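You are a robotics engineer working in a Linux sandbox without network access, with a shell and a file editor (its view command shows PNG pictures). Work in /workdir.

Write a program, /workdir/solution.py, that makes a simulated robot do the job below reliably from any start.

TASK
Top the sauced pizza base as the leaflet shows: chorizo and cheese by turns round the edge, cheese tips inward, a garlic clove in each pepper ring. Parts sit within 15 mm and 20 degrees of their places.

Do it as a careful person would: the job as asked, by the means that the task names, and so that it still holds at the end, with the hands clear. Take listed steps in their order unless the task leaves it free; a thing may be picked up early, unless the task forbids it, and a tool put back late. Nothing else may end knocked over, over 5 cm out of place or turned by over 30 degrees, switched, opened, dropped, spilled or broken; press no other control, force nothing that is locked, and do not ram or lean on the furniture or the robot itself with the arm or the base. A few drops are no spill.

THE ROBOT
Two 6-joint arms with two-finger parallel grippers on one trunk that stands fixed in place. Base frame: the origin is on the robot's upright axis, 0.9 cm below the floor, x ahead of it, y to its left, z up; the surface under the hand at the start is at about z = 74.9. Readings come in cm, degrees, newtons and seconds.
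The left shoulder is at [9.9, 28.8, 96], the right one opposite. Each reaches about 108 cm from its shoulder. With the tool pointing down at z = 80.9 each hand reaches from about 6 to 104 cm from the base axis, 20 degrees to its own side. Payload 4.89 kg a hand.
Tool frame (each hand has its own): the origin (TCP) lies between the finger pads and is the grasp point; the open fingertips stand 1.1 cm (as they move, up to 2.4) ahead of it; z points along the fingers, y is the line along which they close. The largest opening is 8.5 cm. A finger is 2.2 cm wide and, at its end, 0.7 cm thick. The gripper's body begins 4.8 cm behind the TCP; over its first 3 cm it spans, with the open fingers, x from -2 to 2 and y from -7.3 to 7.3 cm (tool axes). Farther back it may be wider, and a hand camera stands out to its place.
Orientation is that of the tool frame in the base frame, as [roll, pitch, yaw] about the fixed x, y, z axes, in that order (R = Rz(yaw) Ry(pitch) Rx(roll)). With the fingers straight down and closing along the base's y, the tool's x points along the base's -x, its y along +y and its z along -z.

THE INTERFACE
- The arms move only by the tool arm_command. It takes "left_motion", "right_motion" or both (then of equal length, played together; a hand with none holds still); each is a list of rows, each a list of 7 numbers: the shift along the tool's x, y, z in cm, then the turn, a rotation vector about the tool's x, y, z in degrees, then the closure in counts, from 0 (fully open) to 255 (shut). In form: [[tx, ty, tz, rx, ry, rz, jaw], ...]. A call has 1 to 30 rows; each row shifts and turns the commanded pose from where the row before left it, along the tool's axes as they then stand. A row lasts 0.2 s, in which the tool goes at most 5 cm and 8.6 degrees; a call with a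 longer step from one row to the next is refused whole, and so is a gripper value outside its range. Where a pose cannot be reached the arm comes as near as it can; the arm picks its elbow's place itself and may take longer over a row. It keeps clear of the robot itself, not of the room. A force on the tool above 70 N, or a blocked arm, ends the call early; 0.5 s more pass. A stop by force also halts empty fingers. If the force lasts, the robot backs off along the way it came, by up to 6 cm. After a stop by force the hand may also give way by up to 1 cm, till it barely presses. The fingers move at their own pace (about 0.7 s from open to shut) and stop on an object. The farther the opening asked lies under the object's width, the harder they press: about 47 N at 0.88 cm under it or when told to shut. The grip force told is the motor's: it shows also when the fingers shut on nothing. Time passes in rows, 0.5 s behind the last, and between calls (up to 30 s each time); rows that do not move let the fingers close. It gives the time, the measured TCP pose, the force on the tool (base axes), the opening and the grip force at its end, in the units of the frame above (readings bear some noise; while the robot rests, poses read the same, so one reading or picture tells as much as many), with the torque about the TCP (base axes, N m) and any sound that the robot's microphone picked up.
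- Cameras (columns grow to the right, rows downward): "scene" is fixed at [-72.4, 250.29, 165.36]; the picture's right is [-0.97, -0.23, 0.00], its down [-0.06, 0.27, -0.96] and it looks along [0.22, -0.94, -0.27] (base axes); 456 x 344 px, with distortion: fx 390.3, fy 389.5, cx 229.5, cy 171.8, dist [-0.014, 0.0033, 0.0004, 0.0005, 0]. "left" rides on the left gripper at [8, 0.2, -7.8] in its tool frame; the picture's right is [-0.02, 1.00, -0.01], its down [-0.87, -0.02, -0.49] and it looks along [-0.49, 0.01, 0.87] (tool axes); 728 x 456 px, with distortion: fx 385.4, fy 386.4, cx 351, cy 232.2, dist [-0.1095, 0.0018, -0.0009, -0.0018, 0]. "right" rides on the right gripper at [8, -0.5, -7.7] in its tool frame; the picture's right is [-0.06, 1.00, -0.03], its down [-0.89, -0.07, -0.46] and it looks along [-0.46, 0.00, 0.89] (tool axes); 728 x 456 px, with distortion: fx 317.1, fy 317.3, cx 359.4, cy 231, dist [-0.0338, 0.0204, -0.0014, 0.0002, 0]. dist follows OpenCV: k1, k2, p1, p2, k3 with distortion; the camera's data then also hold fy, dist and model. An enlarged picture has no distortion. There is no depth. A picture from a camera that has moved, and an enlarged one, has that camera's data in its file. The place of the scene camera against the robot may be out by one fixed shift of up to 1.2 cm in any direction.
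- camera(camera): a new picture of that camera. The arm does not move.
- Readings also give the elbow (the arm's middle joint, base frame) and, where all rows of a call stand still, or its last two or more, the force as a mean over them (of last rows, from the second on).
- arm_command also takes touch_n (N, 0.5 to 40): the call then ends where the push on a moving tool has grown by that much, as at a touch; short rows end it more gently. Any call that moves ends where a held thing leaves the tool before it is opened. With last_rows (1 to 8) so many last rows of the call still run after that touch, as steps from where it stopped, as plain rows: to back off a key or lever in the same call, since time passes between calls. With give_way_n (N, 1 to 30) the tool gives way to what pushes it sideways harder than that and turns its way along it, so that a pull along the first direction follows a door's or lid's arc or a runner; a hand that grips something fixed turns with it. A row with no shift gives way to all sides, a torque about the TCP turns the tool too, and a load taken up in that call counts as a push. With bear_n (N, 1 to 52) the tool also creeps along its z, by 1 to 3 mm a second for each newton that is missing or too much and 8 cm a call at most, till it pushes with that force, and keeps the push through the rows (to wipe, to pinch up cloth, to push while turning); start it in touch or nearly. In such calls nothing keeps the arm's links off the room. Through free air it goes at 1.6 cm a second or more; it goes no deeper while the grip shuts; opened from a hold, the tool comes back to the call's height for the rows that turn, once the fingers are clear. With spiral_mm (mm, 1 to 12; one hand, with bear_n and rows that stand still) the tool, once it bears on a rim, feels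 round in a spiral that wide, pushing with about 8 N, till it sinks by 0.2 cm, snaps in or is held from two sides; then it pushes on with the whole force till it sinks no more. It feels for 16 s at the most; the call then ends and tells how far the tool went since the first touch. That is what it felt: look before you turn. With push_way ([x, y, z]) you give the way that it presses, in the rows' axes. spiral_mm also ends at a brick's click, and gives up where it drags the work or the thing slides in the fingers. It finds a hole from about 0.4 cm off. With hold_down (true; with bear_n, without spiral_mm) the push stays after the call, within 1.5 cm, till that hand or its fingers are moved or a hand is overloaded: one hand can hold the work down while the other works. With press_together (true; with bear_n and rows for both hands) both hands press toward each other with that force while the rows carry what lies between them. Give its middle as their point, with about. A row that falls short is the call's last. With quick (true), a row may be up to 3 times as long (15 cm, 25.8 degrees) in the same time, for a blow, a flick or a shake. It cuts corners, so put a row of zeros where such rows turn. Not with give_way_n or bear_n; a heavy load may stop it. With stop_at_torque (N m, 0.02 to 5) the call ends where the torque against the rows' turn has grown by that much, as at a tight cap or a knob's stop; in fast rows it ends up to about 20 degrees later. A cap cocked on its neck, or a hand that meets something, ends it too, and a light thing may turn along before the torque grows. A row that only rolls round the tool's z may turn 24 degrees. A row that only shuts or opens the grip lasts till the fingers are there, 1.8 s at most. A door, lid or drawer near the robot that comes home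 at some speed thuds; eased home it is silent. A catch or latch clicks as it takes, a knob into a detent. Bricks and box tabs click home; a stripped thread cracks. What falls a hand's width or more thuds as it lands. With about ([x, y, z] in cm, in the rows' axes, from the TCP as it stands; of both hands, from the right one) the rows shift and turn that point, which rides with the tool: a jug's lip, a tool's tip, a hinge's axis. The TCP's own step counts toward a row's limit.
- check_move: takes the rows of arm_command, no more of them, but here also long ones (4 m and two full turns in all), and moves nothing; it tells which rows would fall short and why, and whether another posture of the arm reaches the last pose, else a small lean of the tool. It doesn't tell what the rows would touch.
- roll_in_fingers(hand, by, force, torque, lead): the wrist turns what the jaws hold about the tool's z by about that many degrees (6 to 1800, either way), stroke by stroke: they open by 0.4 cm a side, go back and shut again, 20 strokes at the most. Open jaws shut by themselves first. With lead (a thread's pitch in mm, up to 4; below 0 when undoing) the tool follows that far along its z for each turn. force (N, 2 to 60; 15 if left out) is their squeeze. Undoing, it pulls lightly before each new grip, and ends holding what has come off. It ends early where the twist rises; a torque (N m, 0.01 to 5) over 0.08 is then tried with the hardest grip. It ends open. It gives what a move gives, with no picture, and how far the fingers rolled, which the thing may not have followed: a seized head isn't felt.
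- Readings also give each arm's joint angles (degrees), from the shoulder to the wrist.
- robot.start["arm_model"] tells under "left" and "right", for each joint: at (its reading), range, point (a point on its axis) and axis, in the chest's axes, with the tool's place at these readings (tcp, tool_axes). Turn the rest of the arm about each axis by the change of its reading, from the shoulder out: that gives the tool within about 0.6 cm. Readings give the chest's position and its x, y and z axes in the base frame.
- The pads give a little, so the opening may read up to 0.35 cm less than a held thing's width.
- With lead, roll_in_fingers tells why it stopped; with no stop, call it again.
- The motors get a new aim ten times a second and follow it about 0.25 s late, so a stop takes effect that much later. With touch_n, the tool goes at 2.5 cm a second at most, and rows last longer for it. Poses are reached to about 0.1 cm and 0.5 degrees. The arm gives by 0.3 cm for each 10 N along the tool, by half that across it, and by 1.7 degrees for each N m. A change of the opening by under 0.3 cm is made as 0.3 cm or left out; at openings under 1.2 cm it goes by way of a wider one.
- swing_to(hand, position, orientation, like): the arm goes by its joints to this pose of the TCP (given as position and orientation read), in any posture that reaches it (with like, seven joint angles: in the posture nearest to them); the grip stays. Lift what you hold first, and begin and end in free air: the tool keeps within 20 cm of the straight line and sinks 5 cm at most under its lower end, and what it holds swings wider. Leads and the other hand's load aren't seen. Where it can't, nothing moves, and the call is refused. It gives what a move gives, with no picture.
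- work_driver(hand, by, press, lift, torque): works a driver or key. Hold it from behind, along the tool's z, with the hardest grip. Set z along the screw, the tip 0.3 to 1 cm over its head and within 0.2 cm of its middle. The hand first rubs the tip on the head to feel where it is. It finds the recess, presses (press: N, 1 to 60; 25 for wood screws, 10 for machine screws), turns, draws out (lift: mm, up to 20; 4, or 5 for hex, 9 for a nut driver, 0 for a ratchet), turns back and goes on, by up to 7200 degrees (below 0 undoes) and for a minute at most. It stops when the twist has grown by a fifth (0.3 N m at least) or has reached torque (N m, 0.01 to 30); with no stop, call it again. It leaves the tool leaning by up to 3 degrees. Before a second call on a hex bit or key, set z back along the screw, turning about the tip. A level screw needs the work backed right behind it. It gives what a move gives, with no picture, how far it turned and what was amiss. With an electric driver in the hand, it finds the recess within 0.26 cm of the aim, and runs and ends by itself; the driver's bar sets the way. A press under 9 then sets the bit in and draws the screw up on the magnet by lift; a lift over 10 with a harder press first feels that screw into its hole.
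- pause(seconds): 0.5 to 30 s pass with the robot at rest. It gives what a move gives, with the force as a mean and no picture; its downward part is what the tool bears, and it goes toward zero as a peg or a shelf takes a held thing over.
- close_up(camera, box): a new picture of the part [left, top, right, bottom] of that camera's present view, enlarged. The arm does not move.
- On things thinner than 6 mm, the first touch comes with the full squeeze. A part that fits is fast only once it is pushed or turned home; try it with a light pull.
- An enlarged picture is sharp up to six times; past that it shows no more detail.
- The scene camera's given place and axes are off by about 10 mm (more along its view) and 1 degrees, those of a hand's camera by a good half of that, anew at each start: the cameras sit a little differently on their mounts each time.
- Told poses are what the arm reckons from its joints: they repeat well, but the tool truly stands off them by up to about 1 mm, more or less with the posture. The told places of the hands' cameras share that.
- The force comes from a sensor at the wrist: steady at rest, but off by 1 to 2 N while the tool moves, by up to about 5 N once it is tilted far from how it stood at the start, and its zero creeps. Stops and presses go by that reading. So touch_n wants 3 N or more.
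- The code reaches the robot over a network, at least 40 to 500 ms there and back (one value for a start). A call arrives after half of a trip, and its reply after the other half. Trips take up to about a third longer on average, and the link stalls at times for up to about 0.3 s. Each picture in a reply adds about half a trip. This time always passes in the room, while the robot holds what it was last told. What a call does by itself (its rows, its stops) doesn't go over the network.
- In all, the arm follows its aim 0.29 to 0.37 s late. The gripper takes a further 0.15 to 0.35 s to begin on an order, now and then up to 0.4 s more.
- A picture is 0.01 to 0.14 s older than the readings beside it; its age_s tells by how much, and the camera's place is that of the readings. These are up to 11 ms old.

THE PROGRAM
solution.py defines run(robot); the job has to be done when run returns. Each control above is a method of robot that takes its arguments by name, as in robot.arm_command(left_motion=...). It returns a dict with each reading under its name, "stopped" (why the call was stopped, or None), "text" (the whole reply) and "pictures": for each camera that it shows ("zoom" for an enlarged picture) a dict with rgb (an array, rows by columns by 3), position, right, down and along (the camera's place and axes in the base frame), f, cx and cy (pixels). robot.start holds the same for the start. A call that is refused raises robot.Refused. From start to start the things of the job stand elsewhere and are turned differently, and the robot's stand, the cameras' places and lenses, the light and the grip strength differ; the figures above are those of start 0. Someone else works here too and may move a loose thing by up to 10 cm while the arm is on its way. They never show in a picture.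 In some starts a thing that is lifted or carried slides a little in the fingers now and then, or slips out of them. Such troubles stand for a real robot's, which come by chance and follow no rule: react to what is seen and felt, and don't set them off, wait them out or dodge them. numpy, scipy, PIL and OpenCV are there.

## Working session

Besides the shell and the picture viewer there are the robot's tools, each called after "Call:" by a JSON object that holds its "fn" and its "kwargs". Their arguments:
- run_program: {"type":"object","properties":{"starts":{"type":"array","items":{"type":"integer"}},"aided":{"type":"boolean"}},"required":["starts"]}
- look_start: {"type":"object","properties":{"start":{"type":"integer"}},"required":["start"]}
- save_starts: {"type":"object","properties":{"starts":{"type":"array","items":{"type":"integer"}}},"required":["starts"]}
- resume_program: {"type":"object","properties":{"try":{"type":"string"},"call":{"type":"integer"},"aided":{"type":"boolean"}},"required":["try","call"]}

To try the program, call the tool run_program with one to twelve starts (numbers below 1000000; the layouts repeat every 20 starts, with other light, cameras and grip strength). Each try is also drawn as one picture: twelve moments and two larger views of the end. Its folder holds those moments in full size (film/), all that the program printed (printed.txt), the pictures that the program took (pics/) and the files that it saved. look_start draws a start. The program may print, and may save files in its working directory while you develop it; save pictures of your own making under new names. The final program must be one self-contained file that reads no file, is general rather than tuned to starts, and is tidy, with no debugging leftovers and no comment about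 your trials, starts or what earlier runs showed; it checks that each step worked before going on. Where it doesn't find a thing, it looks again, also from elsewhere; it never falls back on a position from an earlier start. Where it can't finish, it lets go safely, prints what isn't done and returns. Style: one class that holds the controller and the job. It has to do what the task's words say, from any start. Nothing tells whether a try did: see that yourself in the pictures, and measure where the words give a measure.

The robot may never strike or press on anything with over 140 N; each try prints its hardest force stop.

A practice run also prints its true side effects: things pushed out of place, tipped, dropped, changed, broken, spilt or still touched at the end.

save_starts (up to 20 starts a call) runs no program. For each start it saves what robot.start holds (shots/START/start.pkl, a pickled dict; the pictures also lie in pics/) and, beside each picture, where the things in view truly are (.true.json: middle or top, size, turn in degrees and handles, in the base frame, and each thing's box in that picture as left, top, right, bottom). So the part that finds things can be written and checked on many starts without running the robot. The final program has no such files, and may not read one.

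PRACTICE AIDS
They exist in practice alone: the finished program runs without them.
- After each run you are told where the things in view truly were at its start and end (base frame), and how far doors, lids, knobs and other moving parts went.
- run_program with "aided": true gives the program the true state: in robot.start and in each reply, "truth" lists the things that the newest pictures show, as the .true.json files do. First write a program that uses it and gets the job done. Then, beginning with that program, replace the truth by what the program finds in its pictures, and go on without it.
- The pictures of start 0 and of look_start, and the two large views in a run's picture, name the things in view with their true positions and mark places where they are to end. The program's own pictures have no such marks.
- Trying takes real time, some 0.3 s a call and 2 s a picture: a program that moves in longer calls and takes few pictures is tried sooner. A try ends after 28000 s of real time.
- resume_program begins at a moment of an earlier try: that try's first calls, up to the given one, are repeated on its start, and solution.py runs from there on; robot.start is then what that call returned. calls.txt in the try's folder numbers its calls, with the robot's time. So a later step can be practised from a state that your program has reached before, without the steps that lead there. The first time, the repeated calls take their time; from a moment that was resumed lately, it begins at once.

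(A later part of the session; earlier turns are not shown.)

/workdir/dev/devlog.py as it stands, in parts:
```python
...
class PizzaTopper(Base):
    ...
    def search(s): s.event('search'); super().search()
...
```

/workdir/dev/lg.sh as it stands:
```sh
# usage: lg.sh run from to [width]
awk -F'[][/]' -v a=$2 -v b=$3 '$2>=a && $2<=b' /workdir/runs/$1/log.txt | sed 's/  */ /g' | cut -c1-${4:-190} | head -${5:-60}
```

```bash
cd /workdir/dev; sed -n 66,122p p3_ctl.py; grep -n "def grasps" -A48 p2_vision.py; grep -n "def loose_gap" -A6 p2_vision.py
```

```text
    def line(self, hand, start, end, step=4.0):
        """Poses from start to end, one for each row; the wrist keeps off its end stops."""
        def coordinates(position, axes):
            lean = swing(-UP, axes[:, 2])
            azimuth = self.posture(hand, position, axes).azimuth
            return np.r_[position, azimuth + wrap(bearing(turn(-lean) @ -axes[:, 0]) - azimuth), lean]

        first, last = coordinates(*start), coordinates(*end)
        change = last - first
        rows = max(1, int(np.ceil(max(np.linalg.norm(change[:3]) / step, np.linalg.norm(change[3:]) / 7.0))))
        return [self.within_reach(hand, row[:3], tool_axes(row[3], row[4:]))
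                for row in np.linspace(first, last, rows + 1)[1:]]

    def follow(self, hand, poses, **options):
        """Move through the poses; False where the robot stopped on the way."""
        position, axes = self.pose(hand)
        counts, rows = closure(self.gap[hand]), []
        for next_position, next_axes in poses:
            twist = Rotation.from_matrix(axes.T @ next_axes).as_rotvec(degrees=True)
            parts = int(max(np.linalg.norm(twist) / 8.5, np.linalg.norm(next_position - position) / 4.9)) + 1
            for part in range(parts):
                shift = (next_position - position) @ axes @ turn(twist * part / parts)
                rows.append([*(shift / parts).tolist(), *(twist / parts).tolist(), counts])
            position, axes = next_position, next_axes
        for first in range(0, len(rows), 30):
            self.reading = self.robot.arm_command(**{f"{hand}_motion": rows[first:first + 30]}, **options)
            if self.reading["stopped"]:
                return False
        return True

    def set_gap(self, hand, gap):
        if gap != self.gap[hand]:
            self.gap[hand] = gap
            self.reading = self.robot.arm_command(**{f"{hand}_motion": [[0, 0, 0, 0, 0, 0, closure(gap)]] * 2})

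    def intrusion(self, points):
        """How far the lowest of these points lies under the top of what stands on the table."""
        return (height_at(self.relief, points) - points[..., 2]).max(axis=-1)

    def hand_intrusion(self, hand, pose, gap, margin):
        position, axes = pose
        wrist = self.posture(hand, *pose).joints[:, None] + JOINT_SHELL
        return max(self.intrusion(position + hand_points(round(gap, 2), margin) @ axes.T),
                   self.intrusion(wrist.reshape(-1, 3)))

    def route(self, hand, goal):
        """The lowest way to the goal that clears everything: straight, or up, across and down."""
        start = self.pose(hand)

        def worst(poses, margin, headroom):
            return max(self.hand_intrusion(hand, pose, self.gap[hand], margin) for pose in poses) + headroom

        direct = self.line(hand, start, goal)
        best = (worst([start] + direct, 1.5, 2.0), direct)
        lowest = max(start[0][2], goal[0][2])
        front = self.leaflet[0] - 12 if self.leaflet is not None else WORK_AREA[2]
        for z, limit in product(np.arange(lowest, max(lowest, self.table + 34) + 1, 1.5), (WORK_AREA[2], front)):
641:def grasps(kind, scale):
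642-    """Tool poses that hold a topping, in its own frame, the cheapest first.
643-
644-    A grasp's width is the gap at which the fingers first touch the topping. It costs more
645-    where that depends on how well the pads are placed.
646-    """
647-    outline = scale * rim_points(silhouette(BODY[kind] * (1, 1, 0)), 400)[0]
648-    thickness, found = THICKNESS[kind] * scale, []
649-    heights = (0.18, 0.42, thickness - 0.25) if kind == "garlic" else (0.18, 0.42)
650-    for (angle, anchor, cost), twin, slide, lean, height in product(
651-            GRIPS[kind], (0.0, 180.0), (0.0,) if kind in RINGS else (0.0, -0.5, 0.5),
652-            (0, -15, 15, -30, 30, -45, 45), heights):
653-        closing, along = heading(angle + twin), heading(angle + twin + 90)
654-        middle = scale * along[:2] @ anchor + slide
655-        first, last = pad_section(lean, thickness - height if kind in RINGS else 0.4)
656-        if kind in RINGS:
657-            span = (np.sqrt((2.2 * scale) ** 2 - (last - first) ** 2 / 4) - PAD_THICKNESS) * np.array([-1, 1])
658-        else:
659-            sure, span, possible = (outline[abs(outline @ along - middle) < (last - first) / 2 + slack] @ closing
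660-                                    for slack in (-0.2, 0.0, 0.3))
661-            cost += 100 * max(0.0, np.ptp(possible) - np.ptp(sure) - 0.05)
662-        width = np.ptp(span)
663-        axes = turn(closing * lean) @ np.column_stack([along, closing, -UP])
664-        low_side = -1 if axes[2, 0] > 0 else 1
665-        low_corner = (along * (middle + low_side * (first + last) / 2) + closing * (span.min() + width / 2)
666-                      + UP * (height - thickness / 2))
667-        found.append(SimpleNamespace(
668-            position=low_corner - axes @ (low_side * PAD_WIDTH / 2, 0, fingertip(width - SQUEEZE[kind])),
669-            axes=axes, width=width, inside=kind in RINGS,
670-            cost=cost + (lean / 10) ** 2 + (20 * abs(slide) + 100 * (height - 0.18)) * (1 + abs(lean) / 15)))
671-    return sorted(found, key=lambda grasp: grasp.cost)
672-
673-
674-def loose_gap(grasp, room):
675-    """The gap that leaves this much room between the fingers and the topping."""
676-    return max(grasp.width - 1.4, 0.3) if grasp.inside else min(grasp.width + room, WIDE_OPEN)
674:def loose_gap(grasp, room):
675-    """The gap that leaves this much room between the fingers and the topping."""
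676-    return max(grasp.width - 1.4, 0.3) if grasp.inside else min(grasp.width + room, WIDE_OPEN)
```

```bash
cd /workdir/dev; sh lg.sh 019_start19 150 232 170 70; ls ../runs/019_start19; cat ../runs/019_start19/printed.txt
```

```text
[152/64] PIZZA (80.25 3.76 75.87) 15.5 k 0.906 table 74.72
[152/64] fit level 2 yellow ring (84.2 4.9 76.3) d (0.01 0.01 0.00) yaw 99 (4) tilt 0 score 0.68 true-me (0.01 0.04 -0.08) yaw -2 tilt 0
[152/64] fit level 2 green ring (79.2 7.7 76.3) d (-0.10 -0.00 0.00) yaw -74 (3) tilt 0 score 0.66 true-me (0.00 0.03 -0.08) yaw -2 tilt 0
[152/64] fit level 2 yellow ring (76.3 2.6 76.3) d (-0.04 0.01 0.00) yaw 105 (0) tilt 0 score 0.69 true-me (0.08 -0.02 -0.08) yaw -2 tilt 0
[152/64] fit level 2 green ring (81.4 -0.0 76.3) d (-0.05 0.08 0.00) yaw -152 (2) tilt 0 score 0.66 true-me (0.08 0.01 -0.08) yaw -3 tilt 0
[157/66] fit thorough 2 cheese (104.2 -30.2 75.1) d (-0.03 0.02 0.00) yaw -22 (0) tilt 0 score 0.65 true-me (0.03 0.10 -0.03) yaw 0 tilt 0
[157/66] fit thorough 2 garlic (99.4 -28.0 75.3) d (0.10 0.04 0.00) yaw 104 (-3) tilt 0 score 0.51 roll 0 true-me (-0.04 0.13 0.04) yaw 0 tilt 0
[157/66] PLAN garlic right to 90.0 cost 126 grasp 58 dir 60 w 1.64 rooms 0.65 0.15 leans 30 30 t 5.2
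[159/67] fit level 1 garlic (99.4 -28.1 75.3) d (0.01 -0.04 0.00) yaw 104 (0) tilt 0 score 0.47 roll 0 true-me (-0.05 0.18 0.04) yaw -0 tilt 0
[163/67] gap ask 1.16 got 1.23 F 2.2
[164/67] holds True F 2.0
[165/67] STOP stopped in row 8 (right hand): the held thing left the tool; the commanded pose is now the measured one
[165/67] holds False F 0.0
[165/67] !! lost garlic (86.8 -6.9 83.2)
[166/67] INSPECT
[170/69] PIZZA (80.30 3.74 75.87) 15.5 k 0.906 table 74.72
[170/69] fit level 2 yellow ring (84.2 4.8 76.3) d (-0.00 -0.03 0.00) yaw 95 (-4) tilt 0 score 0.71 true-me (-0.03 0.09 -0.08) yaw 2 tilt 0
[170/69] fit level 2 green ring (79.2 7.6 76.3) d (-0.00 -0.03 0.00) yaw -76 (-1) tilt 0 score 0.67 true-me (-0.04 0.08 -0.08) yaw -0 tilt 0
[170/69] fit level 2 yellow ring (76.4 2.6 76.3) d (0.03 -0.00 0.00) yaw 103 (-3) tilt 0 score 0.70 true-me (0.01 0.00 -0.08) yaw 0 tilt 0
[170/69] fit level 2 green ring (81.5 -0.0 76.3) d (0.01 -0.02 0.00) yaw -152 (0) tilt 0 score 0.67 true-me (0.03 0.04 -0.08) yaw -3 tilt 0
[170/69] !! search
[203/85] STOCK che(65,-26)0.74 che(68,-37)0.74 cho(78,51)0.69 cho(56,18)0.68 che(60,2)0.67 cho(70,24)0.66 che(60,-11)0.66 cho(57,36)0.64 che(71,-46)0.64 cho(79,41)0.63 ch
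[207/87] fit thorough 2 garlic (103.3 40.8 75.3) d (0.11 0.08 0.00) yaw -44 (1) tilt 0 score 0.45 roll 0 true-me (0.02 0.06 0.04) yaw -1 tilt 0
[207/87] PLAN garlic left to 0.0 cost 50 grasp 9 dir 90 w 1.33 rooms 0.65 0.30 leans 30 30 t 0.1
[209/88] fit level 1 garlic (103.2 40.9 75.3) d (-0.10 0.02 0.00) yaw -46 (-2) tilt 0 score 0.49 roll 0 true-me (0.12 0.04 0.04) yaw 1 tilt 0
[211/88] lower left -0.11 (-0.6 0.9 0.3)
[212/88] gap ask 1.16 got 1.32 F 36.7
[213/88] STOP stopped in row 3 (left hand): the held thing left the tool; the commanded pose is now the measured one
[213/88] holds False F 0.0
[213/88] !! lost garlic (102.9 41.2 78.6)
[214/88] lower left 0.10 (-1.1 0.4 3.5)
[221/90] fit thorough 2 garlic (95.2 -13.5 75.3) d (-0.06 -0.04 0.00) yaw -139 (-3) tilt 0 score 0.46 roll 0 true-me (-0.04 0.05 0.04) yaw 1 tilt 0
[221/90] fit thorough 2 garlic (92.1 -15.6 75.3) d (-0.03 0.00 0.00) yaw 92 (-5) tilt 0 score 0.48 roll 0 true-me (-0.00 0.05 0.04) yaw 0 tilt 0
[221/90] PLAN garlic right to 0.0 cost 50 grasp 9 dir 90 w 1.33 rooms 0.65 0.30 leans 30 30 t 4.4
[223/91] fit level 1 garlic (92.1 -15.6 75.3) d (0.00 -0.01 0.00) yaw 91 (-1) tilt 0 score 0.44 roll 0 true-me (-0.01 0.06 0.04) yaw 1 tilt 0
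[226/91] gap ask 1.16 got 1.32 F 34.9
[227/91] STOP stopped in row 2 (right hand): the held thing left the tool; the commanded pose is now the measured one
[227/91] holds False F 0.0
[227/91] !! lost garlic (92.1 -16.1 78.0)
[228/91] STOP stopped in row 13 (right hand): the force on the tool changed by as much as was asked; the commanded pose now lies on the row's line, as far
[228/91] lower left 0.15 (-0.4 -0.5 1.0)
calls.txt
data.pkl
film
film.png
log.txt
pics
printed.txt
solution.py
top.png
TRUE worst (0.72 8.50 1.00)
grip 36.7 force 3.9 real 1218s lost@165 search@170 lost@213 lost@227 lost@411
The pizza is topped as the leaflet shows.
```

```bash
cd /workdir/dev; sh lg.sh 019_start19 229 600 150 400 | grep -v "fit level 2" | grep -v PIZZA | head -110
```

```text
[236/93] fit thorough 2 cheese (92.3 40.5 77.5) d (0.56 -0.30 1.34) yaw 103 (105) tilt 66 score 0.13 
[236/93] fit thorough 2 garlic (95.7 41.7 75.3) d (0.07 0.03 0.00) yaw -7 (-1) tilt 0 score 0.46 roll 0 true-me (0.03 0.06 0.04) yaw 0 tilt 0
[236/93] PLAN garlic left to 0.0 cost 49 grasp 9 dir 90 w 1.33 rooms 0.65 0.30 leans 30 30 t 0.2
[238/94] fit level 1 garlic (95.5 41.8 75.3) d (-0.14 0.03 0.00) yaw -6 (2) tilt 0 score 0.46 roll 0 true-me (0.17 0.03 0.04) yaw -1 tilt 0
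[241/94] gap ask 1.16 got 1.29 F 3.5
[242/94] holds True F 3.3
[243/94] holds True F 3.3
[245/95] lower left 0.11 (-0.2 0.9 0.8)
[250/96] fit level 1 garlic (84.1 4.7 76.4) d (-0.15 -0.13 0.00) yaw 19 (3) tilt 0 score 0.49 roll 0 true-me (0.12 0.11 -0.01) yaw 0 tilt 0
[255/98] fit thorough 2 garlic (92.1 -15.5 75.3) d (-0.03 0.03 0.00) yaw 96 (4) tilt 0 score 0.49 roll 0 true-me (-0.07 0.12 0.04) yaw 1 tilt 0
[255/98] fit thorough 2 garlic (95.2 -13.5 75.3) d (-0.02 -0.00 0.00) yaw -137 (2) tilt 0 score 0.46 roll 0 true-me (-0.02 0.06 0.04) yaw -1 tilt 0
[255/98] PLAN garlic right to 180.0 cost 54 grasp 9 dir 90 w 1.33 rooms 0.45 0.30 leans 30 30 t 3.5
[257/99] fit level 1 garlic (95.2 -13.5 75.3) d (-0.01 -0.01 0.00) yaw -139 (-2) tilt 0 score 0.46 roll 0 true-me (-0.01 0.07 0.04) yaw 1 tilt 0
[260/99] gap ask 1.16 got 1.32 F 4.7
[261/99] holds True F 5.1
[262/99] holds True F 5.0
[268/101] fit level 1 garlic (76.3 2.5 76.4) d (-0.11 -0.06 0.00) yaw -167 (-3) tilt 0 score 0.52 roll 0 true-me (0.02 0.06 -0.01) yaw 1 tilt 0
[272/103] fit thorough 2 garlic (92.1 -15.5 75.3) d (-0.01 0.01 0.00) yaw 98 (2) tilt 0 score 0.52 roll 0 true-me (-0.06 0.11 0.04) yaw -1 tilt 0
[272/103] PLAN garlic right to 270.0 cost 92 grasp 9 dir 90 w 1.33 rooms 0.65 0.30 leans 30 30 t 3.4
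[274/104] fit level 1 garlic (92.1 -15.5 75.3) d (0.01 0.03 0.00) yaw 95 (-3) tilt 0 score 0.45 roll 0 true-me (-0.07 0.09 0.04) yaw 2 tilt 0
[277/104] gap ask 1.12 got 1.29 F 4.6
[278/104] holds True F 5.2
[280/104] holds True F 5.3
[286/106] fit level 1 garlic (81.5 0.1 76.4) d (0.04 0.11 0.00) yaw -75 (-1) tilt 0 score 0.48 roll 0 true-me (-0.01 0.03 -0.01) yaw 0 tilt 0
[291/108] fit thorough 2 garlic (103.3 40.9 75.3) d (0.01 0.06 0.00) yaw -42 (3) tilt 0 score 0.50 roll 0 true-me (0.11 0.00 0.04) yaw 1 tilt 0
[291/108] PLAN garlic left to 90.0 cost 92 grasp 9 dir 90 w 1.33 rooms 0.65 0.30 leans 30 30 t 2.0
[293/109] fit level 1 garlic (103.2 40.9 75.3) d (-0.05 -0.04 0.00) yaw -41 (1) tilt 0 score 0.46 roll 0 true-me (0.16 0.04 0.04) yaw -0 tilt 0
[295/109] lower left 0.10 (-0.5 0.5 0.3)
[296/109] gap ask 1.12 got 1.20 F 1.6
[297/109] holds True F 1.0
[299/109] holds True F 1.7
[305/111] fit level 1 garlic (79.2 7.7 76.4) d (-0.02 0.03 0.00) yaw 108 (2) tilt 0 score 0.47 roll 0 true-me (0.08 0.14 -0.01) yaw 0 tilt 0
[305/111] INSPECT
[313/115] fit thorough 2 chorizo (78.4 50.5 75.1) d (0.03 -0.00 0.00) yaw 13 (-3) tilt 0 score 0.64 true-me (-0.03 0.09 0.02) yaw 5 tilt 0
[313/115] PLAN chorizo left to 120.0 cost 1 grasp 0 dir 90 w 3.31 rooms 1.30 1.30 leans 0 0 t 1.4
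[315/116] fit level 1 chorizo (78.4 50.5 75.1) d (-0.03 0.04 0.00) yaw 29 (0) tilt 0 score 0.70 true-me (0.00 0.05 0.02) yaw 4 tilt 0
[318/116] gap ask 3.11 got 3.00 F 0.9
[320/117] fit level 1 chorizo (78.3 50.6 79.6) d (-0.21 0.07 0.00) yaw 22 (-6) tilt 0 score 0.47 true-me (0.13 0.01 -0.10) yaw -4 tilt 0
[320/117] holds True F 0.5
[321/117] holds True F 1.0
[327/119] fit level 1 chorizo (73.5 10.5 76.2) d (-0.01 0.14 0.00) yaw -46 (-2) tilt 0 score 0.51 true-me (0.07 -0.02 -0.03) yaw 6 tilt 0
[331/121] fit thorough 2 chorizo (56.1 17.6 75.1) d (-0.03 -0.04 0.00) yaw 47 (1) tilt 0 score 0.68 true-me (0.04 0.05 0.02) yaw -2 tilt 0
[331/121] PLAN chorizo left to 0.0 cost 1 grasp 0 dir 30 w 3.32 rooms 1.30 1.30 leans 0 0 t 0.5
[333/122] fit level 1 chorizo (56.1 17.7 75.1) d (0.01 0.02 0.00) yaw 67 (5) tilt 0 score 0.67 true-me (0.03 0.03 0.02) yaw -7 tilt 0
[336/122] gap ask 3.12 got 3.12 F 1.3
[338/123] fit level 1 chorizo (56.1 17.7 79.6) d (-0.03 0.09 0.00) yaw 37 (4) tilt 0 score 0.69 true-me (-0.08 -0.02 0.02) yaw -7 tilt 0
[338/123] holds True F 0.5
[340/124] fit level 1 chorizo (89.2 6.2 80.8) d (-0.06 0.05 0.00) yaw 68 (-7) tilt 0 score 0.60 true-me (0.03 0.03 0.03) yaw 5 tilt 0
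[340/124] holds True F 0.8
[346/126] fit level 1 chorizo (89.2 6.2 76.2) d (-0.12 -0.10 0.00) yaw 85 (-6) tilt 0 score 0.52 true-me (0.08 0.01 -0.03) yaw 4 tilt 0
[350/128] fit thorough 2 cheese (67.0 23.5 76.6) d (-0.42 0.45 0.41) yaw 83 (161) tilt 83 score 0.18 
[350/128] fit thorough 2 cheese (67.1 25.4 76.5) d (-0.30 -0.11 0.16) yaw -91 (-163) tilt 82 score 0.14 
[350/128] fit thorough 2 chorizo (69.8 24.4 76.3) d (-0.02 0.07 0.00) yaw 12 (0) tilt 0 score 0.64 true-me (0.06 0.03 0.02) yaw 0 tilt 0
[350/128] PLAN chorizo left to 180.0 cost 1 grasp 0 dir 75 w 3.30 rooms 1.30 1.30 leans 0 0 t 0.7
[352/129] fit level 1 chorizo (69.9 24.3 76.3) d (0.04 -0.05 0.00) yaw 19 (7) tilt 0 score 0.67 true-me (0.02 0.08 0.02) yaw -7 tilt 0
[355/129] gap ask 3.10 got 2.97 F 1.0
[356/129] holds True F 1.9
[357/129] holds True F 2.0
[363/131] fit level 1 chorizo (71.2 1.2 76.2) d (0.01 -0.04 0.00) yaw 47 (1) tilt 0 score 0.51 true-me (0.01 -0.01 -0.03) yaw -1 tilt 0
[367/133] fit thorough 2 chorizo (56.6 36.4 75.1) d (0.02 0.14 0.00) yaw -29 (-5) tilt 0 score 0.61 true-me (0.06 -0.05 0.02) yaw 4 tilt 0
[367/133] PLAN chorizo left to 240.0 cost 3 grasp 0 dir 135 w 3.30 rooms 1.30 1.30 leans 0 0 t 0.9
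[369/134] fit level 1 chorizo (56.7 36.4 75.1) d (0.04 -0.06 0.00) yaw -22 (7) tilt 0 score 0.68 true-me (0.02 0.02 0.02) yaw -3 tilt 0
[372/134] gap ask 3.10 got 3.03 F 1.2
[374/135] fit level 1 chorizo (56.6 36.6 79.7) d (-0.03 0.18 0.00) yaw -27 (3) tilt 0 score 0.54 true-me (0.01 -0.19 -0.07) yaw 2 tilt 0
[374/135] holds True F 0.8
[375/135] holds True F 1.0
[381/137] fit level 1 chorizo (78.0 -5.3 76.2) d (0.08 0.09 0.00) yaw -132 (2) tilt 0 score 0.52 true-me (0.12 0.06 -0.03) yaw 2 tilt 0
[385/139] fit thorough 2 chorizo (78.6 41.2 76.3) d (-0.13 -0.04 0.00) yaw 7 (7) tilt 0 score 0.61 true-me (0.07 0.08 0.02) yaw 6 tilt 0
[385/139] PLAN chorizo left to 60.0 cost 3 grasp 0 dir 90 w 3.31 rooms 1.30 1.30 leans 0 0 t 0.5
[387/140] fit level 1 chorizo (78.7 41.2 76.3) d (0.12 0.03 0.00) yaw 24 (2) tilt 0 score 0.66 true-me (-0.05 0.05 0.02) yaw 4 tilt 0
[392/141] fit level 1 chorizo (78.7 41.3 80.7) d (0.12 0.01 0.00) yaw 2 (-6) tilt 0 score 0.64 true-me (-0.04 0.02 -0.01) yaw -3 tilt 0
[392/141] holds True F 0.3
[394/142] fit level 1 chorizo (82.7 13.4 80.8) d (0.10 0.50 0.00) yaw 72 (-3) tilt 0 score 0.45 true-me (-0.03 -0.46 0.07) yaw -6 tilt 1
[394/142] holds True F 0.8
[400/144] fit level 1 chorizo (82.6 13.0 76.2) d (-0.03 0.10 0.00) yaw 69 (-6) tilt 0 score 0.49 true-me (0.11 0.01 -0.03) yaw -2 tilt 0
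[404/146] fit thorough 2 chorizo (62.6 34.5 75.1) d (0.02 0.11 0.00) yaw 33 (-7) tilt 0 score 0.65 true-me (0.06 -0.05 0.02) yaw 3 tilt 0
[404/146] PLAN chorizo left to 300.0 cost 5 grasp 2 dir 60 w 3.32 rooms 1.30 1.30 leans 15 15 t 0.3
[406/147] fit level 1 chorizo (62.7 34.5 75.1) d (0.06 -0.07 0.00) yaw 30 (-3) tilt 0 score 0.69 true-me (-0.00 0.03 0.02) yaw 6 tilt 0
[409/147] STOP stopped in row 2 (left hand): the held thing left the tool; the commanded pose is now the measured one
[411/148] fit level 1 chorizo (63.6 35.1 79.5) d (1.01 0.59 0.00) yaw -10 (2) tilt 0 score 0.08 true-me (-0.87 -0.52 -4.37) yaw 2 tilt 0
[411/148] holds False F 0.0
[411/148] !! lost chorizo (62.3 34.5 81.9)
[418/150] fit thorough 2 chorizo (62.8 34.5 75.1) d (0.12 -0.05 0.00) yaw 28 (-5) tilt 0 score 0.47 true-me (-0.07 0.10 0.02) yaw -6 tilt 0
[418/150] PLAN chorizo left to 300.0 cost 6 grasp 2 dir 90 w 3.31 rooms 1.30 1.30 leans 15 15 t 0.2
[420/151] fit level 1 chorizo (62.7 34.5 75.1) d (-0.04 -0.03 0.00) yaw 32 (4) tilt 0 score 0.53 true-me (-0.03 0.13 0.02) yaw 5 tilt 0
[422/151] lower left -0.10 (-0.7 0.8 -0.3)
[423/151] gap ask 3.06 got 3.12 F 1.0
[425/152] fit level 1 chorizo (62.9 34.6 79.5) d (0.11 0.03 0.00) yaw 61 (3) tilt 0 score 0.63 true-me (-0.20 -0.07 0.13) yaw 6 tilt 0
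[425/152] holds True F 0.5
[426/152] holds True F 1.6
[432/154] fit level 1 chorizo (87.0 -2.8 76.2) d (-0.01 -0.00 0.00) yaw -52 (-7) tilt 0 score 0.40 true-me (0.23 0.03 -0.03) yaw 3 tilt 0
[432/154] INSPECT
[441/158] fit thorough 2 cheese (64.7 -25.6 76.3) d (-0.03 -0.01 0.00) yaw 122 (1) tilt 0 score 0.78 true-me (0.06 0.04 -0.03) yaw 0 tilt 0
[441/158] PLAN cheese right to 150.0 cost 26 grasp 0 dir 0 w 3.53 rooms 1.30 0.30 leans 0 0 t 0.2
[443/159] fit level 1 cheese (64.8 -25.7 76.3) d (0.04 -0.03 0.00) yaw 122 (1) tilt 0 score 0.74 true-me (0.01 0.07 -0.03) yaw -0 tilt 0
[446/159] gap ask 3.38 got 3.51 F 6.2
[447/159] holds True F 6.2
[448/159] holds True F 6.3
[454/161] fit level 1 cheese (71.3 6.0 76.3) d (-0.06 -0.03 0.00) yaw 166 (0) tilt 0 score 0.77 true-me (-0.03 0.08 -0.08) yaw 0 tilt 0
[458/163] fit thorough 2 cheese (68.2 -36.7 76.3) d (-0.05 0.04 0.00) yaw -85 (-0) tilt 0 score 0.76 true-me (0.00 0.06 -0.03) yaw -0 tilt 0
[458/163] PLAN cheese right to 270.0 cost 24 grasp 0 dir 0 w 3.53 rooms 1.30 0.30 leans 0 0 t 0.1
[460/164] fit level 1 cheese (68.2 -36.7 76.3) d (-0.01 -0.04 0.00) yaw -85 (-0) tilt 0 score 0.72 true-me (0.01 0.10 -0.03) yaw 0 tilt 0
[464/164] gap ask 3.07 got 3.48 F 16.8
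[465/164] holds True F 17.2
[466/164] holds True F 17.6
[472/166] fit level 1 cheese (82.8 -5.1 76.3) d (0.05 -0.02 0.00) yaw -74 (0) tilt 0 score 0.76 true-me (-0.05 0.08 -0.08) yaw 0 tilt 0
[476/168] fit thorough 2 cheese (60.3 1.9 75.1) d (0.01 -0.02 0.00) yaw 115 (0) tilt 0 score 0.68 true-me (0.01 0.04 -0.03) yaw -0 tilt 0
[476/168] PLAN cheese right to 210.0 cost 28 grasp 0 dir 0 w 3.53 rooms 1.30 0.30 leans 0 0 t 0.1
[478/169] fit level 1 cheese (60.3 1.9 75.1) d (0.01 0.00 0.00) yaw 115 (-0) tilt 0 score 0.67 true-me (0.01 0.03 -0.03) yaw -0 tilt 0
[481/169] gap ask 3.38 got 3.51 F 2.7
```

```bash
cd /workdir/runs; for d in 018_* 019_*; do awk -v d=$d '/PLAN/{p=$0} /gap ask/{ if ($NF>8) print d, $0, "|", p} /left the tool/{print d, substr($0,1,50), "|", p}' $d/log.txt; done | sed 's/  */ /g; s/PLAN //; s/cost [0-9]* grasp [0-9]*//; s/ t [0-9.]*$//' | cut -c1-170 | head -90
```

```text
018_start1 [308/122] gap ask 1.30 got 1.44 F 8.9 | [304/122] garlic right to 270.0  dir 90 w 1.47 rooms 0.65 0.45 leans 30 30
018_start13 [435/170] STOP stopped in row 20 (left hand): th | [424/166] chorizo left to 120.0  dir 105 w 3.35 rooms 1.30 1.30 leans 0 0
018_start13 [473/184] STOP stopped in row 2 (right hand): th | [467/182] cheese right to 330.0  dir 0 w 3.58 rooms 1.30 0.30 leans 0 0
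018_start13 [547/208] STOP stopped in row 2 (right hand): th | [541/206] cheese right to 90.0  dir 90 w 2.84 rooms 1.30 0.90 leans 15 15
018_start19 [514/189] gap ask 3.38 got 3.48 F 20.9 | [508/187] cheese right to 90.0  dir 0 w 3.53 rooms 1.30 0.15 leans 0 0
018_start19 [515/189] STOP stopped in row 6 (right hand): th | [508/187] cheese right to 90.0  dir 0 w 3.53 rooms 1.30 0.15 leans 0 0
018_start19 [564/205] gap ask 3.27 got 3.48 F 9.4 | [558/203] cheese right to REST  dir 0 w 3.53 rooms 0.65 0.65 leans 45 45
018_start2 [174/75] STOP stopped in row 2 (right hand): the | [168/73] garlic right to 270.0  dir 90 w 1.46 rooms 1.30 0.30 leans 0 0
018_start2 [174/75] gap ask 1.29 got 1.43 F 14.5 | [168/73] garlic right to 270.0  dir 90 w 1.46 rooms 1.30 0.30 leans 0 0
018_start2 [220/89] gap ask 2.38 got 2.55 F 10.6 | [216/89] garlic right to REST  dir 0 w 2.55 rooms 0.90 0.90 leans 30 30
018_start2 [268/102] STOP stopped in row 1 (right hand): th | [263/102] garlic right to 90.0  dir 90 w 1.46 rooms 1.30 0.30 leans 0 0
018_start2 [269/102] STOP stopped in row 7 (right hand): th | [263/102] garlic right to 90.0  dir 90 w 1.46 rooms 1.30 0.30 leans 0 0
018_start4 [426/170] STOP stopped in row 2 (left hand): the | [420/168] chorizo left to 300.0  dir 60 w 3.55 rooms 1.30 1.30 leans 0 0
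018_start5 [177/74] STOP stopped in row 2 (right hand): the | [171/72] garlic right to 180.0  dir 90 w 1.52 rooms 1.30 0.30 leans 0 0
018_start7 [307/123] gap ask 2.35 got 2.51 F 12.9 | [303/123] garlic left to REST  dir 0 w 2.52 rooms 1.30 1.30 leans 15 15
018_start7 [683/281] gap ask 3.65 got 3.75 F 8.1 | [677/279] cheese right to 30.0  dir 0 w 3.80 rooms 1.30 0.45 leans 15 15
018_start7 [701/287] gap ask 2.87 got 3.00 F 8.8 | [695/285] cheese right to 330.0  dir 90 w 3.02 rooms 1.30 0.90 leans 0 0
019_start0 [338/127] STOP stopped in row 2 (left hand): the | [333/126] chorizo left to 180.0  dir 75 w 3.73 rooms 1.30 1.30 leans 0 0
019_start1 [163/67] gap ask 1.29 got 1.44 F 9.3 | [158/66] garlic right to 180.0  dir 90 w 1.46 rooms 0.65 0.45 leans 30 30
019_start1 [181/72] gap ask 1.29 got 1.44 F 8.1 | [176/71] garlic left to 0.0  dir 90 w 1.46 rooms 0.65 0.45 leans 30 30
019_start1 [214/80] gap ask 1.29 got 1.44 F 8.6 | [209/79] garlic right to 270.0  dir 90 w 1.46 rooms 0.90 0.30 leans 0 0
019_start1 [528/186] gap ask 2.77 got 2.92 F 8.3 | [523/185] cheese right to 30.0  dir 105 w 2.92 rooms 0.90 0.45 leans 30 30
019_start10 [196/77] gap ask 1.33 got 1.49 F 8.1 | [191/76] garlic right to 90.0  dir 90 w 1.50 rooms 1.30 0.30 leans 0 0
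019_start10 [224/86] STOP stopped in row 2 (right hand): the | [218/86] garlic right to REST  dir 90 w 1.50 rooms 1.30 1.30 leans 0 0
019_start10 [243/91] STOP stopped in row 2 (left hand): the | [238/90] garlic left to 270.0  dir 90 w 1.50 rooms 1.30 0.30 leans 0 0
019_start12 [180/72] gap ask 1.31 got 1.50 F 8.7 | [175/71] garlic right to 270.0  dir 90 w 1.48 rooms 1.30 0.30 leans 0 0
019_start12 [198/77] gap ask 1.31 got 1.50 F 9.0 | [193/76] garlic left to 90.0  dir 90 w 1.48 rooms 1.30 0.30 leans 0 0
019_start12 [291/106] STOP stopped in row 2 (left hand): the | [286/105] chorizo left to 60.0  dir 60 w 3.68 rooms 1.30 1.30 leans 0 0
019_start12 [397/138] STOP stopped in row 2 (right hand): th | [391/137] cheese right to 270.0  dir 75 w 2.96 rooms 0.15 0.30 leans 0 0
019_start12 [399/138] gap ask 2.19 got 2.48 F 20.6 | [391/137] cheese right to 270.0  dir 75 w 2.96 rooms 0.15 0.30 leans 0 0
019_start15 [182/73] STOP stopped in row 2 (right hand): the | [177/72] garlic right to 90.0  dir 90 w 1.46 rooms 1.30 0.30 leans 0 0
019_start15 [236/88] gap ask 0.98 got 1.36 F 17.7 | [230/87] garlic right to 270.0  dir 90 w 1.46 rooms 0.65 0.45 leans 30 30
019_start15 [278/101] STOP stopped in row 8 (left hand): the | [272/100] chorizo left to 60.0  dir 90 w 3.63 rooms 1.30 1.30 leans 0 0
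019_start15 [296/108] STOP stopped in row 2 (left hand): the | [291/107] chorizo left to 300.0  dir 45 w 3.62 rooms 1.30 1.30 leans 0 0
019_start15 [366/131] STOP stopped in row 2 (right hand): th | [361/130] chorizo right to 0.0  dir 105 w 3.62 rooms 1.30 1.30 leans 0 0
019_start15 [417/153] STOP stopped in row 2 (left hand): the | [412/152] chorizo left to 120.0  dir 75 w 3.62 rooms 1.30 1.30 leans 0 0
019_start16 [274/100] STOP stopped in row 2 (left hand): the | [269/99] chorizo left to 120.0  dir 75 w 3.31 rooms 1.30 1.30 leans 0 0
019_start16 [288/104] STOP stopped in row 2 (left hand): the | [283/103] chorizo left to 120.0  dir 75 w 3.31 rooms 1.30 1.30 leans 0 0
019_start16 [374/132] STOP stopped in row 2 (left hand): the | [369/131] chorizo left to 60.0  dir 75 w 3.31 rooms 1.30 1.30 leans 0 0
019_start16 [425/147] STOP stopped in row 2 (right hand): th | [420/146] cheese right to 270.0  dir 0 w 3.54 rooms 1.30 0.30 leans 0 0
019_start16 [426/147] gap ask 3.08 got 3.29 F 8.1 | [420/146] cheese right to 270.0  dir 0 w 3.54 rooms 1.30 0.30 leans 0 0
019_start18 [164/67] gap ask 1.33 got 1.48 F 13.4 | [159/66] garlic left to 180.0  dir 90 w 1.50 rooms 1.30 0.30 leans 0 0
019_start18 [181/72] gap ask 1.33 got 1.48 F 8.1 | [176/71] garlic left to 90.0  dir 90 w 1.50 rooms 1.30 0.30 leans 0 0
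019_start18 [216/82] STOP stopped in row 2 (right hand): the | [211/81] garlic right to 270.0  dir 90 w 1.50 rooms 1.30 0.30 leans 0 0
019_start18 [216/82] gap ask 1.33 got 1.48 F 8.8 | [211/81] garlic right to 270.0  dir 90 w 1.50 rooms 1.30 0.30 leans 0 0
019_start19 [165/67] STOP stopped in row 8 (right hand): the | [157/66] garlic right to 90.0  dir 60 w 1.64 rooms 0.65 0.15 leans 30 30
019_start19 [212/88] gap ask 1.16 got 1.32 F 36.7 | [207/87] garlic left to 0.0  dir 90 w 1.33 rooms 0.65 0.30 leans 30 30
019_start19 [213/88] STOP stopped in row 3 (left hand): the | [207/87] garlic left to 0.0  dir 90 w 1.33 rooms 0.65 0.30 leans 30 30
019_start19 [226/91] gap ask 1.16 got 1.32 F 34.9 | [221/90] garlic right to 0.0  dir 90 w 1.33 rooms 0.65 0.30 leans 30 30
019_start19 [227/91] STOP stopped in row 2 (right hand): the | [221/90] garlic right to 0.0  dir 90 w 1.33 rooms 0.65 0.30 leans 30 30
019_start19 [409/147] STOP stopped in row 2 (left hand): the | [404/146] chorizo left to 300.0  dir 60 w 3.32 rooms 1.30 1.30 leans 15 15
019_start19 [464/164] gap ask 3.07 got 3.48 F 16.8 | [458/163] cheese right to 270.0  dir 0 w 3.53 rooms 1.30 0.30 leans 0 0
019_start2 [381/122] STOP stopped in row 2 (left hand): the | [374/121] garlic left to REST  dir 90 w 1.45 rooms 1.30 1.30 leans 0 0
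019_start2 [397/125] STOP stopped in row 2 (left hand): the | [390/124] garlic left to REST  dir 90 w 1.45 rooms 1.30 1.30 leans 0 0
019_start2 [740/215] gap ask 1.28 got 1.43 F 53.9 | [735/214] garlic right to 270.0  dir 90 w 1.45 rooms 1.30 0.30 leans 0 0
019_start2 [741/215] STOP stopped in row 3 (right hand): th | [735/214] garlic right to 270.0  dir 90 w 1.45 rooms 1.30 0.30 leans 0 0
019_start5 [296/121] gap ask 2.48 got 2.64 F 9.1 | [291/120] garlic left to REST  dir 2 w 2.65 rooms 0.65 1.30 leans 0 0
019_start6 [161/67] STOP stopped in row 2 (right hand): the | [156/66] garlic right to 0.0  dir 90 w 1.47 rooms 0.65 0.45 leans 30 30
019_start6 [235/88] gap ask 0.99 got 1.44 F 23.2 | [229/87] garlic right to 270.0  dir 90 w 1.47 rooms 0.65 0.45 leans 30 30
019_start8 [161/67] gap ask 2.33 got 2.49 F 8.9 | [156/66] garlic left to REST  dir 2 w 2.50 rooms 0.90 0.90 leans 30 30
019_start8 [491/168] gap ask 1.10 got 1.41 F 14.0 | [479/164] green ring right to 270.0  dir 81 w 2.50 rooms 0.65 0.65 leans 30 30
019_start8 [492/168] gap ask 1.10 got 1.41 F 14.0 | [479/164] green ring right to 270.0  dir 81 w 2.50 rooms 0.65 0.65 leans 30 30
```

```bash
cd /workdir/runs; sed -n '208,215p;404,412p' 019_start19/calls.txt | cut -c1-260
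```

```text
208 421.8 s arm_command
209 421.9 s close_up
210 423.8 s arm_command
211 428.6 s arm_command
212 430.8 s arm_command
213 431.9 s arm_command
214 434.8 s arm_command
215 436.3 s arm_command
404 836.2 s close_up
405 840.5 s arm_command
406 840.6 s close_up
407 842.2 s arm_command
408 847.0 s arm_command
409 848.9 s arm_command
410 851.2 s arm_command
411 851.3 s close_up
412 855.8 s arm_command
```

```bash
cd /workdir/dev; cat > t30.py <<'E'
import re,glob,sys
import numpy as np
for d in sorted(glob.glob('/workdir/runs/019_*')):
    calls={}
    for l in open(d+'/calls.txt'):
        m=re.match(r'(\d+) ([\d.]+) s (\w+)',l)
        if m: calls[int(m[1])]=(float(m[2]),m[3])
    L=open(d+'/log.txt').read().split('\n')
    lat=np.median([calls[n][0]-calls[n-1][0] for n in calls if n>1 and calls[n][1]=='close_up' and calls[n-1][1]=='arm_command'])
    out=[]
    for i,l in enumerate(L):
        if 'PLAN' in l and ('chorizo' in l or 'cheese' in l or 'garlic' in l):
            kind=l.split()[2][:3]; hand=l.split()[3][0]
            if i+1>=len(L) or 'fit level' not in L[i+1]: continue
            n=int(re.match(r'\[(\d+)',L[i+1])[1])
            blk=[]
            for x in L[i+2:i+9]:
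                if 'holds' in x: break
                blk.append(x)
            ev=any('left the tool' in x for x in blk)
            low=[re.search(r'lower left (\S+)',x)[1] for x in blk if 'lower left' in x]
            if n+3 in calls: out.append('%s%s%.1f%s%s'%(kind,hand,calls[n+3][0]-calls[n+2][0],'*' if ev else '','(%s)'%low[0] if low else ''))
    print(d[-11:],'lat %.2f'%lat,' '.join(out[:24]))
E
python3 t30.py; sh lg.sh 019_start16 265 300 150; sh lg.sh 019_start12 388 402 150
```

```text
/019_start0 lat 0.10 garr1.5 garr1.6 garl1.5 garl1.6 chol1.5 chol1.5 chol1.6 chol2.2* chol1.6 chol1.6 cher1.6 cher1.6 cher1.5 cher1.6 cher1.6 cher1.7
/019_start1 lat 0.30 garr1.8 garl2.6 garl1.7 garr1.8 garl1.7(0.13) garr1.7 chol1.7 chor1.7 chor1.8 chol1.7 chol1.8 chol1.7(-0.08) chol1.7 cher1.7 cher1.7 cher1.7 cher1.9(-0.10) cher1.8 cher1.7
019_start10 lat 0.40 garl1.9 garr1.9 garr1.9 garr2.9*(-0.09) garl2.6* chol1.8(-0.10) chol1.9 chol2.1 chol2.0 chol1.9 chol1.9 cher1.9 cher1.8 cher1.9 cher1.8 cher1.9 cher1.8
019_start12 lat 0.10 garl1.5 garr1.5 garl2.2 garr1.5 chol1.5 chol1.5 chol1.5 chol1.8* chol1.4 chol1.5 chol1.4 cher1.9 cher1.5 cher1.9*(0.10) cher1.5 chel1.5 cher1.5
019_start15 lat 0.20 garl1.6 garr2.7* garl1.6 garr2.4 garr1.6 chol1.5 chol1.5* chol2.1* chol1.6 chol1.6 chol1.8 chor2.1* chol2.2* cher1.6 cher1.6 cher1.6 cher1.8 cher1.5 cher2.3(0.10) chel1.7
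019_start16 lat 0.50 garr2.0(0.09) garr2.0 garl2.0 garl2.1 garl2.0(0.15) chol2.0 chol2.2* chol2.2*(-0.09) chol2.0 chol1.9 chol2.3 chol2.1 chol2.4* chol2.2 chol2.0 cher2.5* cher2.0 cher2.0 cher2.1 cher2.0 chel2.0
019_start18 lat 0.10 garl2.5(0.09) garl1.5 garr1.5 garr2.7* chol1.7 chol2.4(0.10) chol1.7(0.10) chol1.5 chol1.5 chol1.5(-0.08) chol1.5 cher1.5 cher1.5 cher1.5 cher1.7 cher1.4 cher1.5
019_start19 lat 0.10 garr1.3 garl2.2*(-0.11) garr2.7* garl1.5 garr1.3 garr2.1 garl1.5(0.10) chol1.5 chol1.5 chol1.5 chol1.8 chol1.5 chol1.9* chol1.5(-0.10) cher2.2 cher2.2 cher1.5 chel1.5 cher1.5(-0.09) cher1.5
/019_start2 lat 0.10 garr1.4 garr1.4(0.15) garl1.5 garl1.5 garl1.5 garl1.5 garl1.5 garl1.4 garl1.4 garl1.5 garl1.4 garl1.5* garl1.4* garl1.5 garl1.6 garl1.5 garl1.4 garl1.5 garl1.5(-0.09) garl1.5 chol1.7 chol1.6 chol1.5 chol1.4
/019_start5 lat 0.10 garr1.5 garr1.5 garl1.5(-0.11) garl1.5 garl1.5 chol1.5 chol1.7 chol1.5 chol1.5 chol1.5 chol1.5 cher1.4 cher1.5 cher1.7 cher1.4 cher1.5 cher1.9(0.10)
/019_start6 lat 0.10 garr2.2* garl1.5 garl1.5 garl1.5 garr3.2 chol1.7 chol1.5 chol1.5 chol1.4 chol1.5(0.11) chol1.5 cher1.5 cher1.5 cher1.5 cher1.5 cher1.5 cher1.5 chel1.5
/019_start8 lat 0.10 garl1.5(0.13) garl1.5 garr1.4 garr1.3(0.09) garr1.5 chol1.5 chol1.6 chol1.8 chol1.4 chol1.5 chol1.6 cher1.5 cher1.5 cher1.6(-0.10) cher1.6(0.09) cher1.6 cher1.6(-0.10)
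[265/97] fit level 1 chorizo (81.7 4.7 75.1) d (0.06 0.02 0.00) yaw -1 (2) tilt 0 score 0.59 true-me (0.01 -0.00 -0.04) yaw 7 tilt 0
[269/99] fit thorough 2 chorizo (83.8 32.2 75.2) d (0.08 -0.01 0.00) yaw 13 (2) tilt 0 score 0.70 true-me (0.01 -0.01 -0.08) yaw -2 tilt 0
[269/99] PLAN chorizo left to 120.0 cost 1 grasp 0 dir 75 w 3.31 rooms 1.30 1.30 leans 0 0 t 1.1
[271/100] fit level 1 chorizo (83.7 32.3 75.2) d (-0.06 0.04 0.00) yaw 22 (-6) tilt 0 score 0.69 true-me (0.07 -0.05 -0.08) yaw 4 tilt 0
[274/100] STOP stopped in row 2 (left hand): the held thing left the tool; the commanded pose is now the measured one
[276/101] fit level 1 chorizo (83.5 31.4 79.7) d (-0.21 -0.75 0.00) yaw 5 (7) tilt 0 score 0.13 true-me (0.26 0.76 -4.62) yaw 7 tilt 0
[276/101] holds False F 0.1
[276/101] !! lost chorizo (83.8 32.2 81.9)
[283/103] fit thorough 2 chorizo (65.2 45.5 75.2) d (0.03 0.07 0.00) yaw 25 (-6) tilt 0 score 0.68 true-me (0.04 -0.06 -0.08) yaw 7 tilt 0
[283/103] PLAN chorizo left to 120.0 cost 1 grasp 0 dir 75 w 3.31 rooms 1.30 1.30 leans 0 0 t 1.1
[285/104] fit level 1 chorizo (65.1 45.4 75.2) d (-0.03 -0.02 0.00) yaw 42 (2) tilt 0 score 0.71 true-me (0.07 -0.04 -0.08) yaw 5 tilt 0
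[287/104] lower left -0.09 (-0.3 0.0 -0.4)
[288/104] STOP stopped in row 2 (left hand): the held thing left the tool; the commanded pose is now the measured one
[290/105] fit level 1 chorizo (63.4 45.0 79.7) d (-1.73 -0.47 0.00) yaw 42 (1) tilt 0 score 0.12 true-me (1.85 0.55 -4.60) yaw 4 tilt 0
[290/105] holds False F 0.0
[290/105] !! lost chorizo (65.1 45.4 81.9)
[297/107] fit thorough 2 chorizo (85.6 41.5 75.2) d (-0.07 0.01 0.00) yaw -4 (6) tilt 0 score 0.72 true-me (0.09 -0.08 -0.08) yaw -0 tilt 0
[297/107] PLAN chorizo left to 120.0 cost 1 grasp 0 dir 105 w 3.31 rooms 1.30 1.30 leans 0 0 t 1.3
[299/108] fit level 1 chorizo (85.6 41.5 75.2) d (0.01 0.01 0.00) yaw -10 (-6) tilt 0 score 0.70 true-me (0.08 -0.09 -0.08) yaw 6 tilt 0
[391/137] fit thorough 2 cheese (73.3 -12.1 74.9) d (0.30 0.48 -0.40) yaw -68 (3) tilt 31 score 0.27 true-me (1.89 0.84 0.00) yaw 176 tilt 0
[391/137] fit thorough 2 cheese (78.0 -11.4 76.0) d (-0.17 -0.43 1.04) yaw -160 (12) tilt 77 score 0.26 true-me (-2.84 0.13 -1.10) yaw -92 tilt 0
[391/137] fit thorough 2 cheese (75.1 -11.2 74.9) d (-0.05 -0.01 0.00) yaw 108 (1) tilt 0 score 0.68 true-me (0.06 -0.06 0.03) yaw -0 tilt 0
[391/137] PLAN cheese right to 270.0 cost 148 grasp 70 dir 75 w 2.96 rooms 0.15 0.30 leans 0 0 t 1.6
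[394/138] fit level 1 cheese (75.3 -11.3 74.9) d (0.12 -0.07 0.00) yaw 108 (-0) tilt 0 score 0.59 true-me (-0.06 0.01 0.03) yaw 0 tilt 0
[396/138] lower left 0.10 (-0.4 0.3 0.2)
[397/138] STOP stopped in row 2 (right hand): the held thing left the tool; the commanded pose is now the measured one
[399/138] gap ask 2.19 got 2.48 F 20.6
[400/138] holds True F 20.5
[401/138] holds True F 21.3
```

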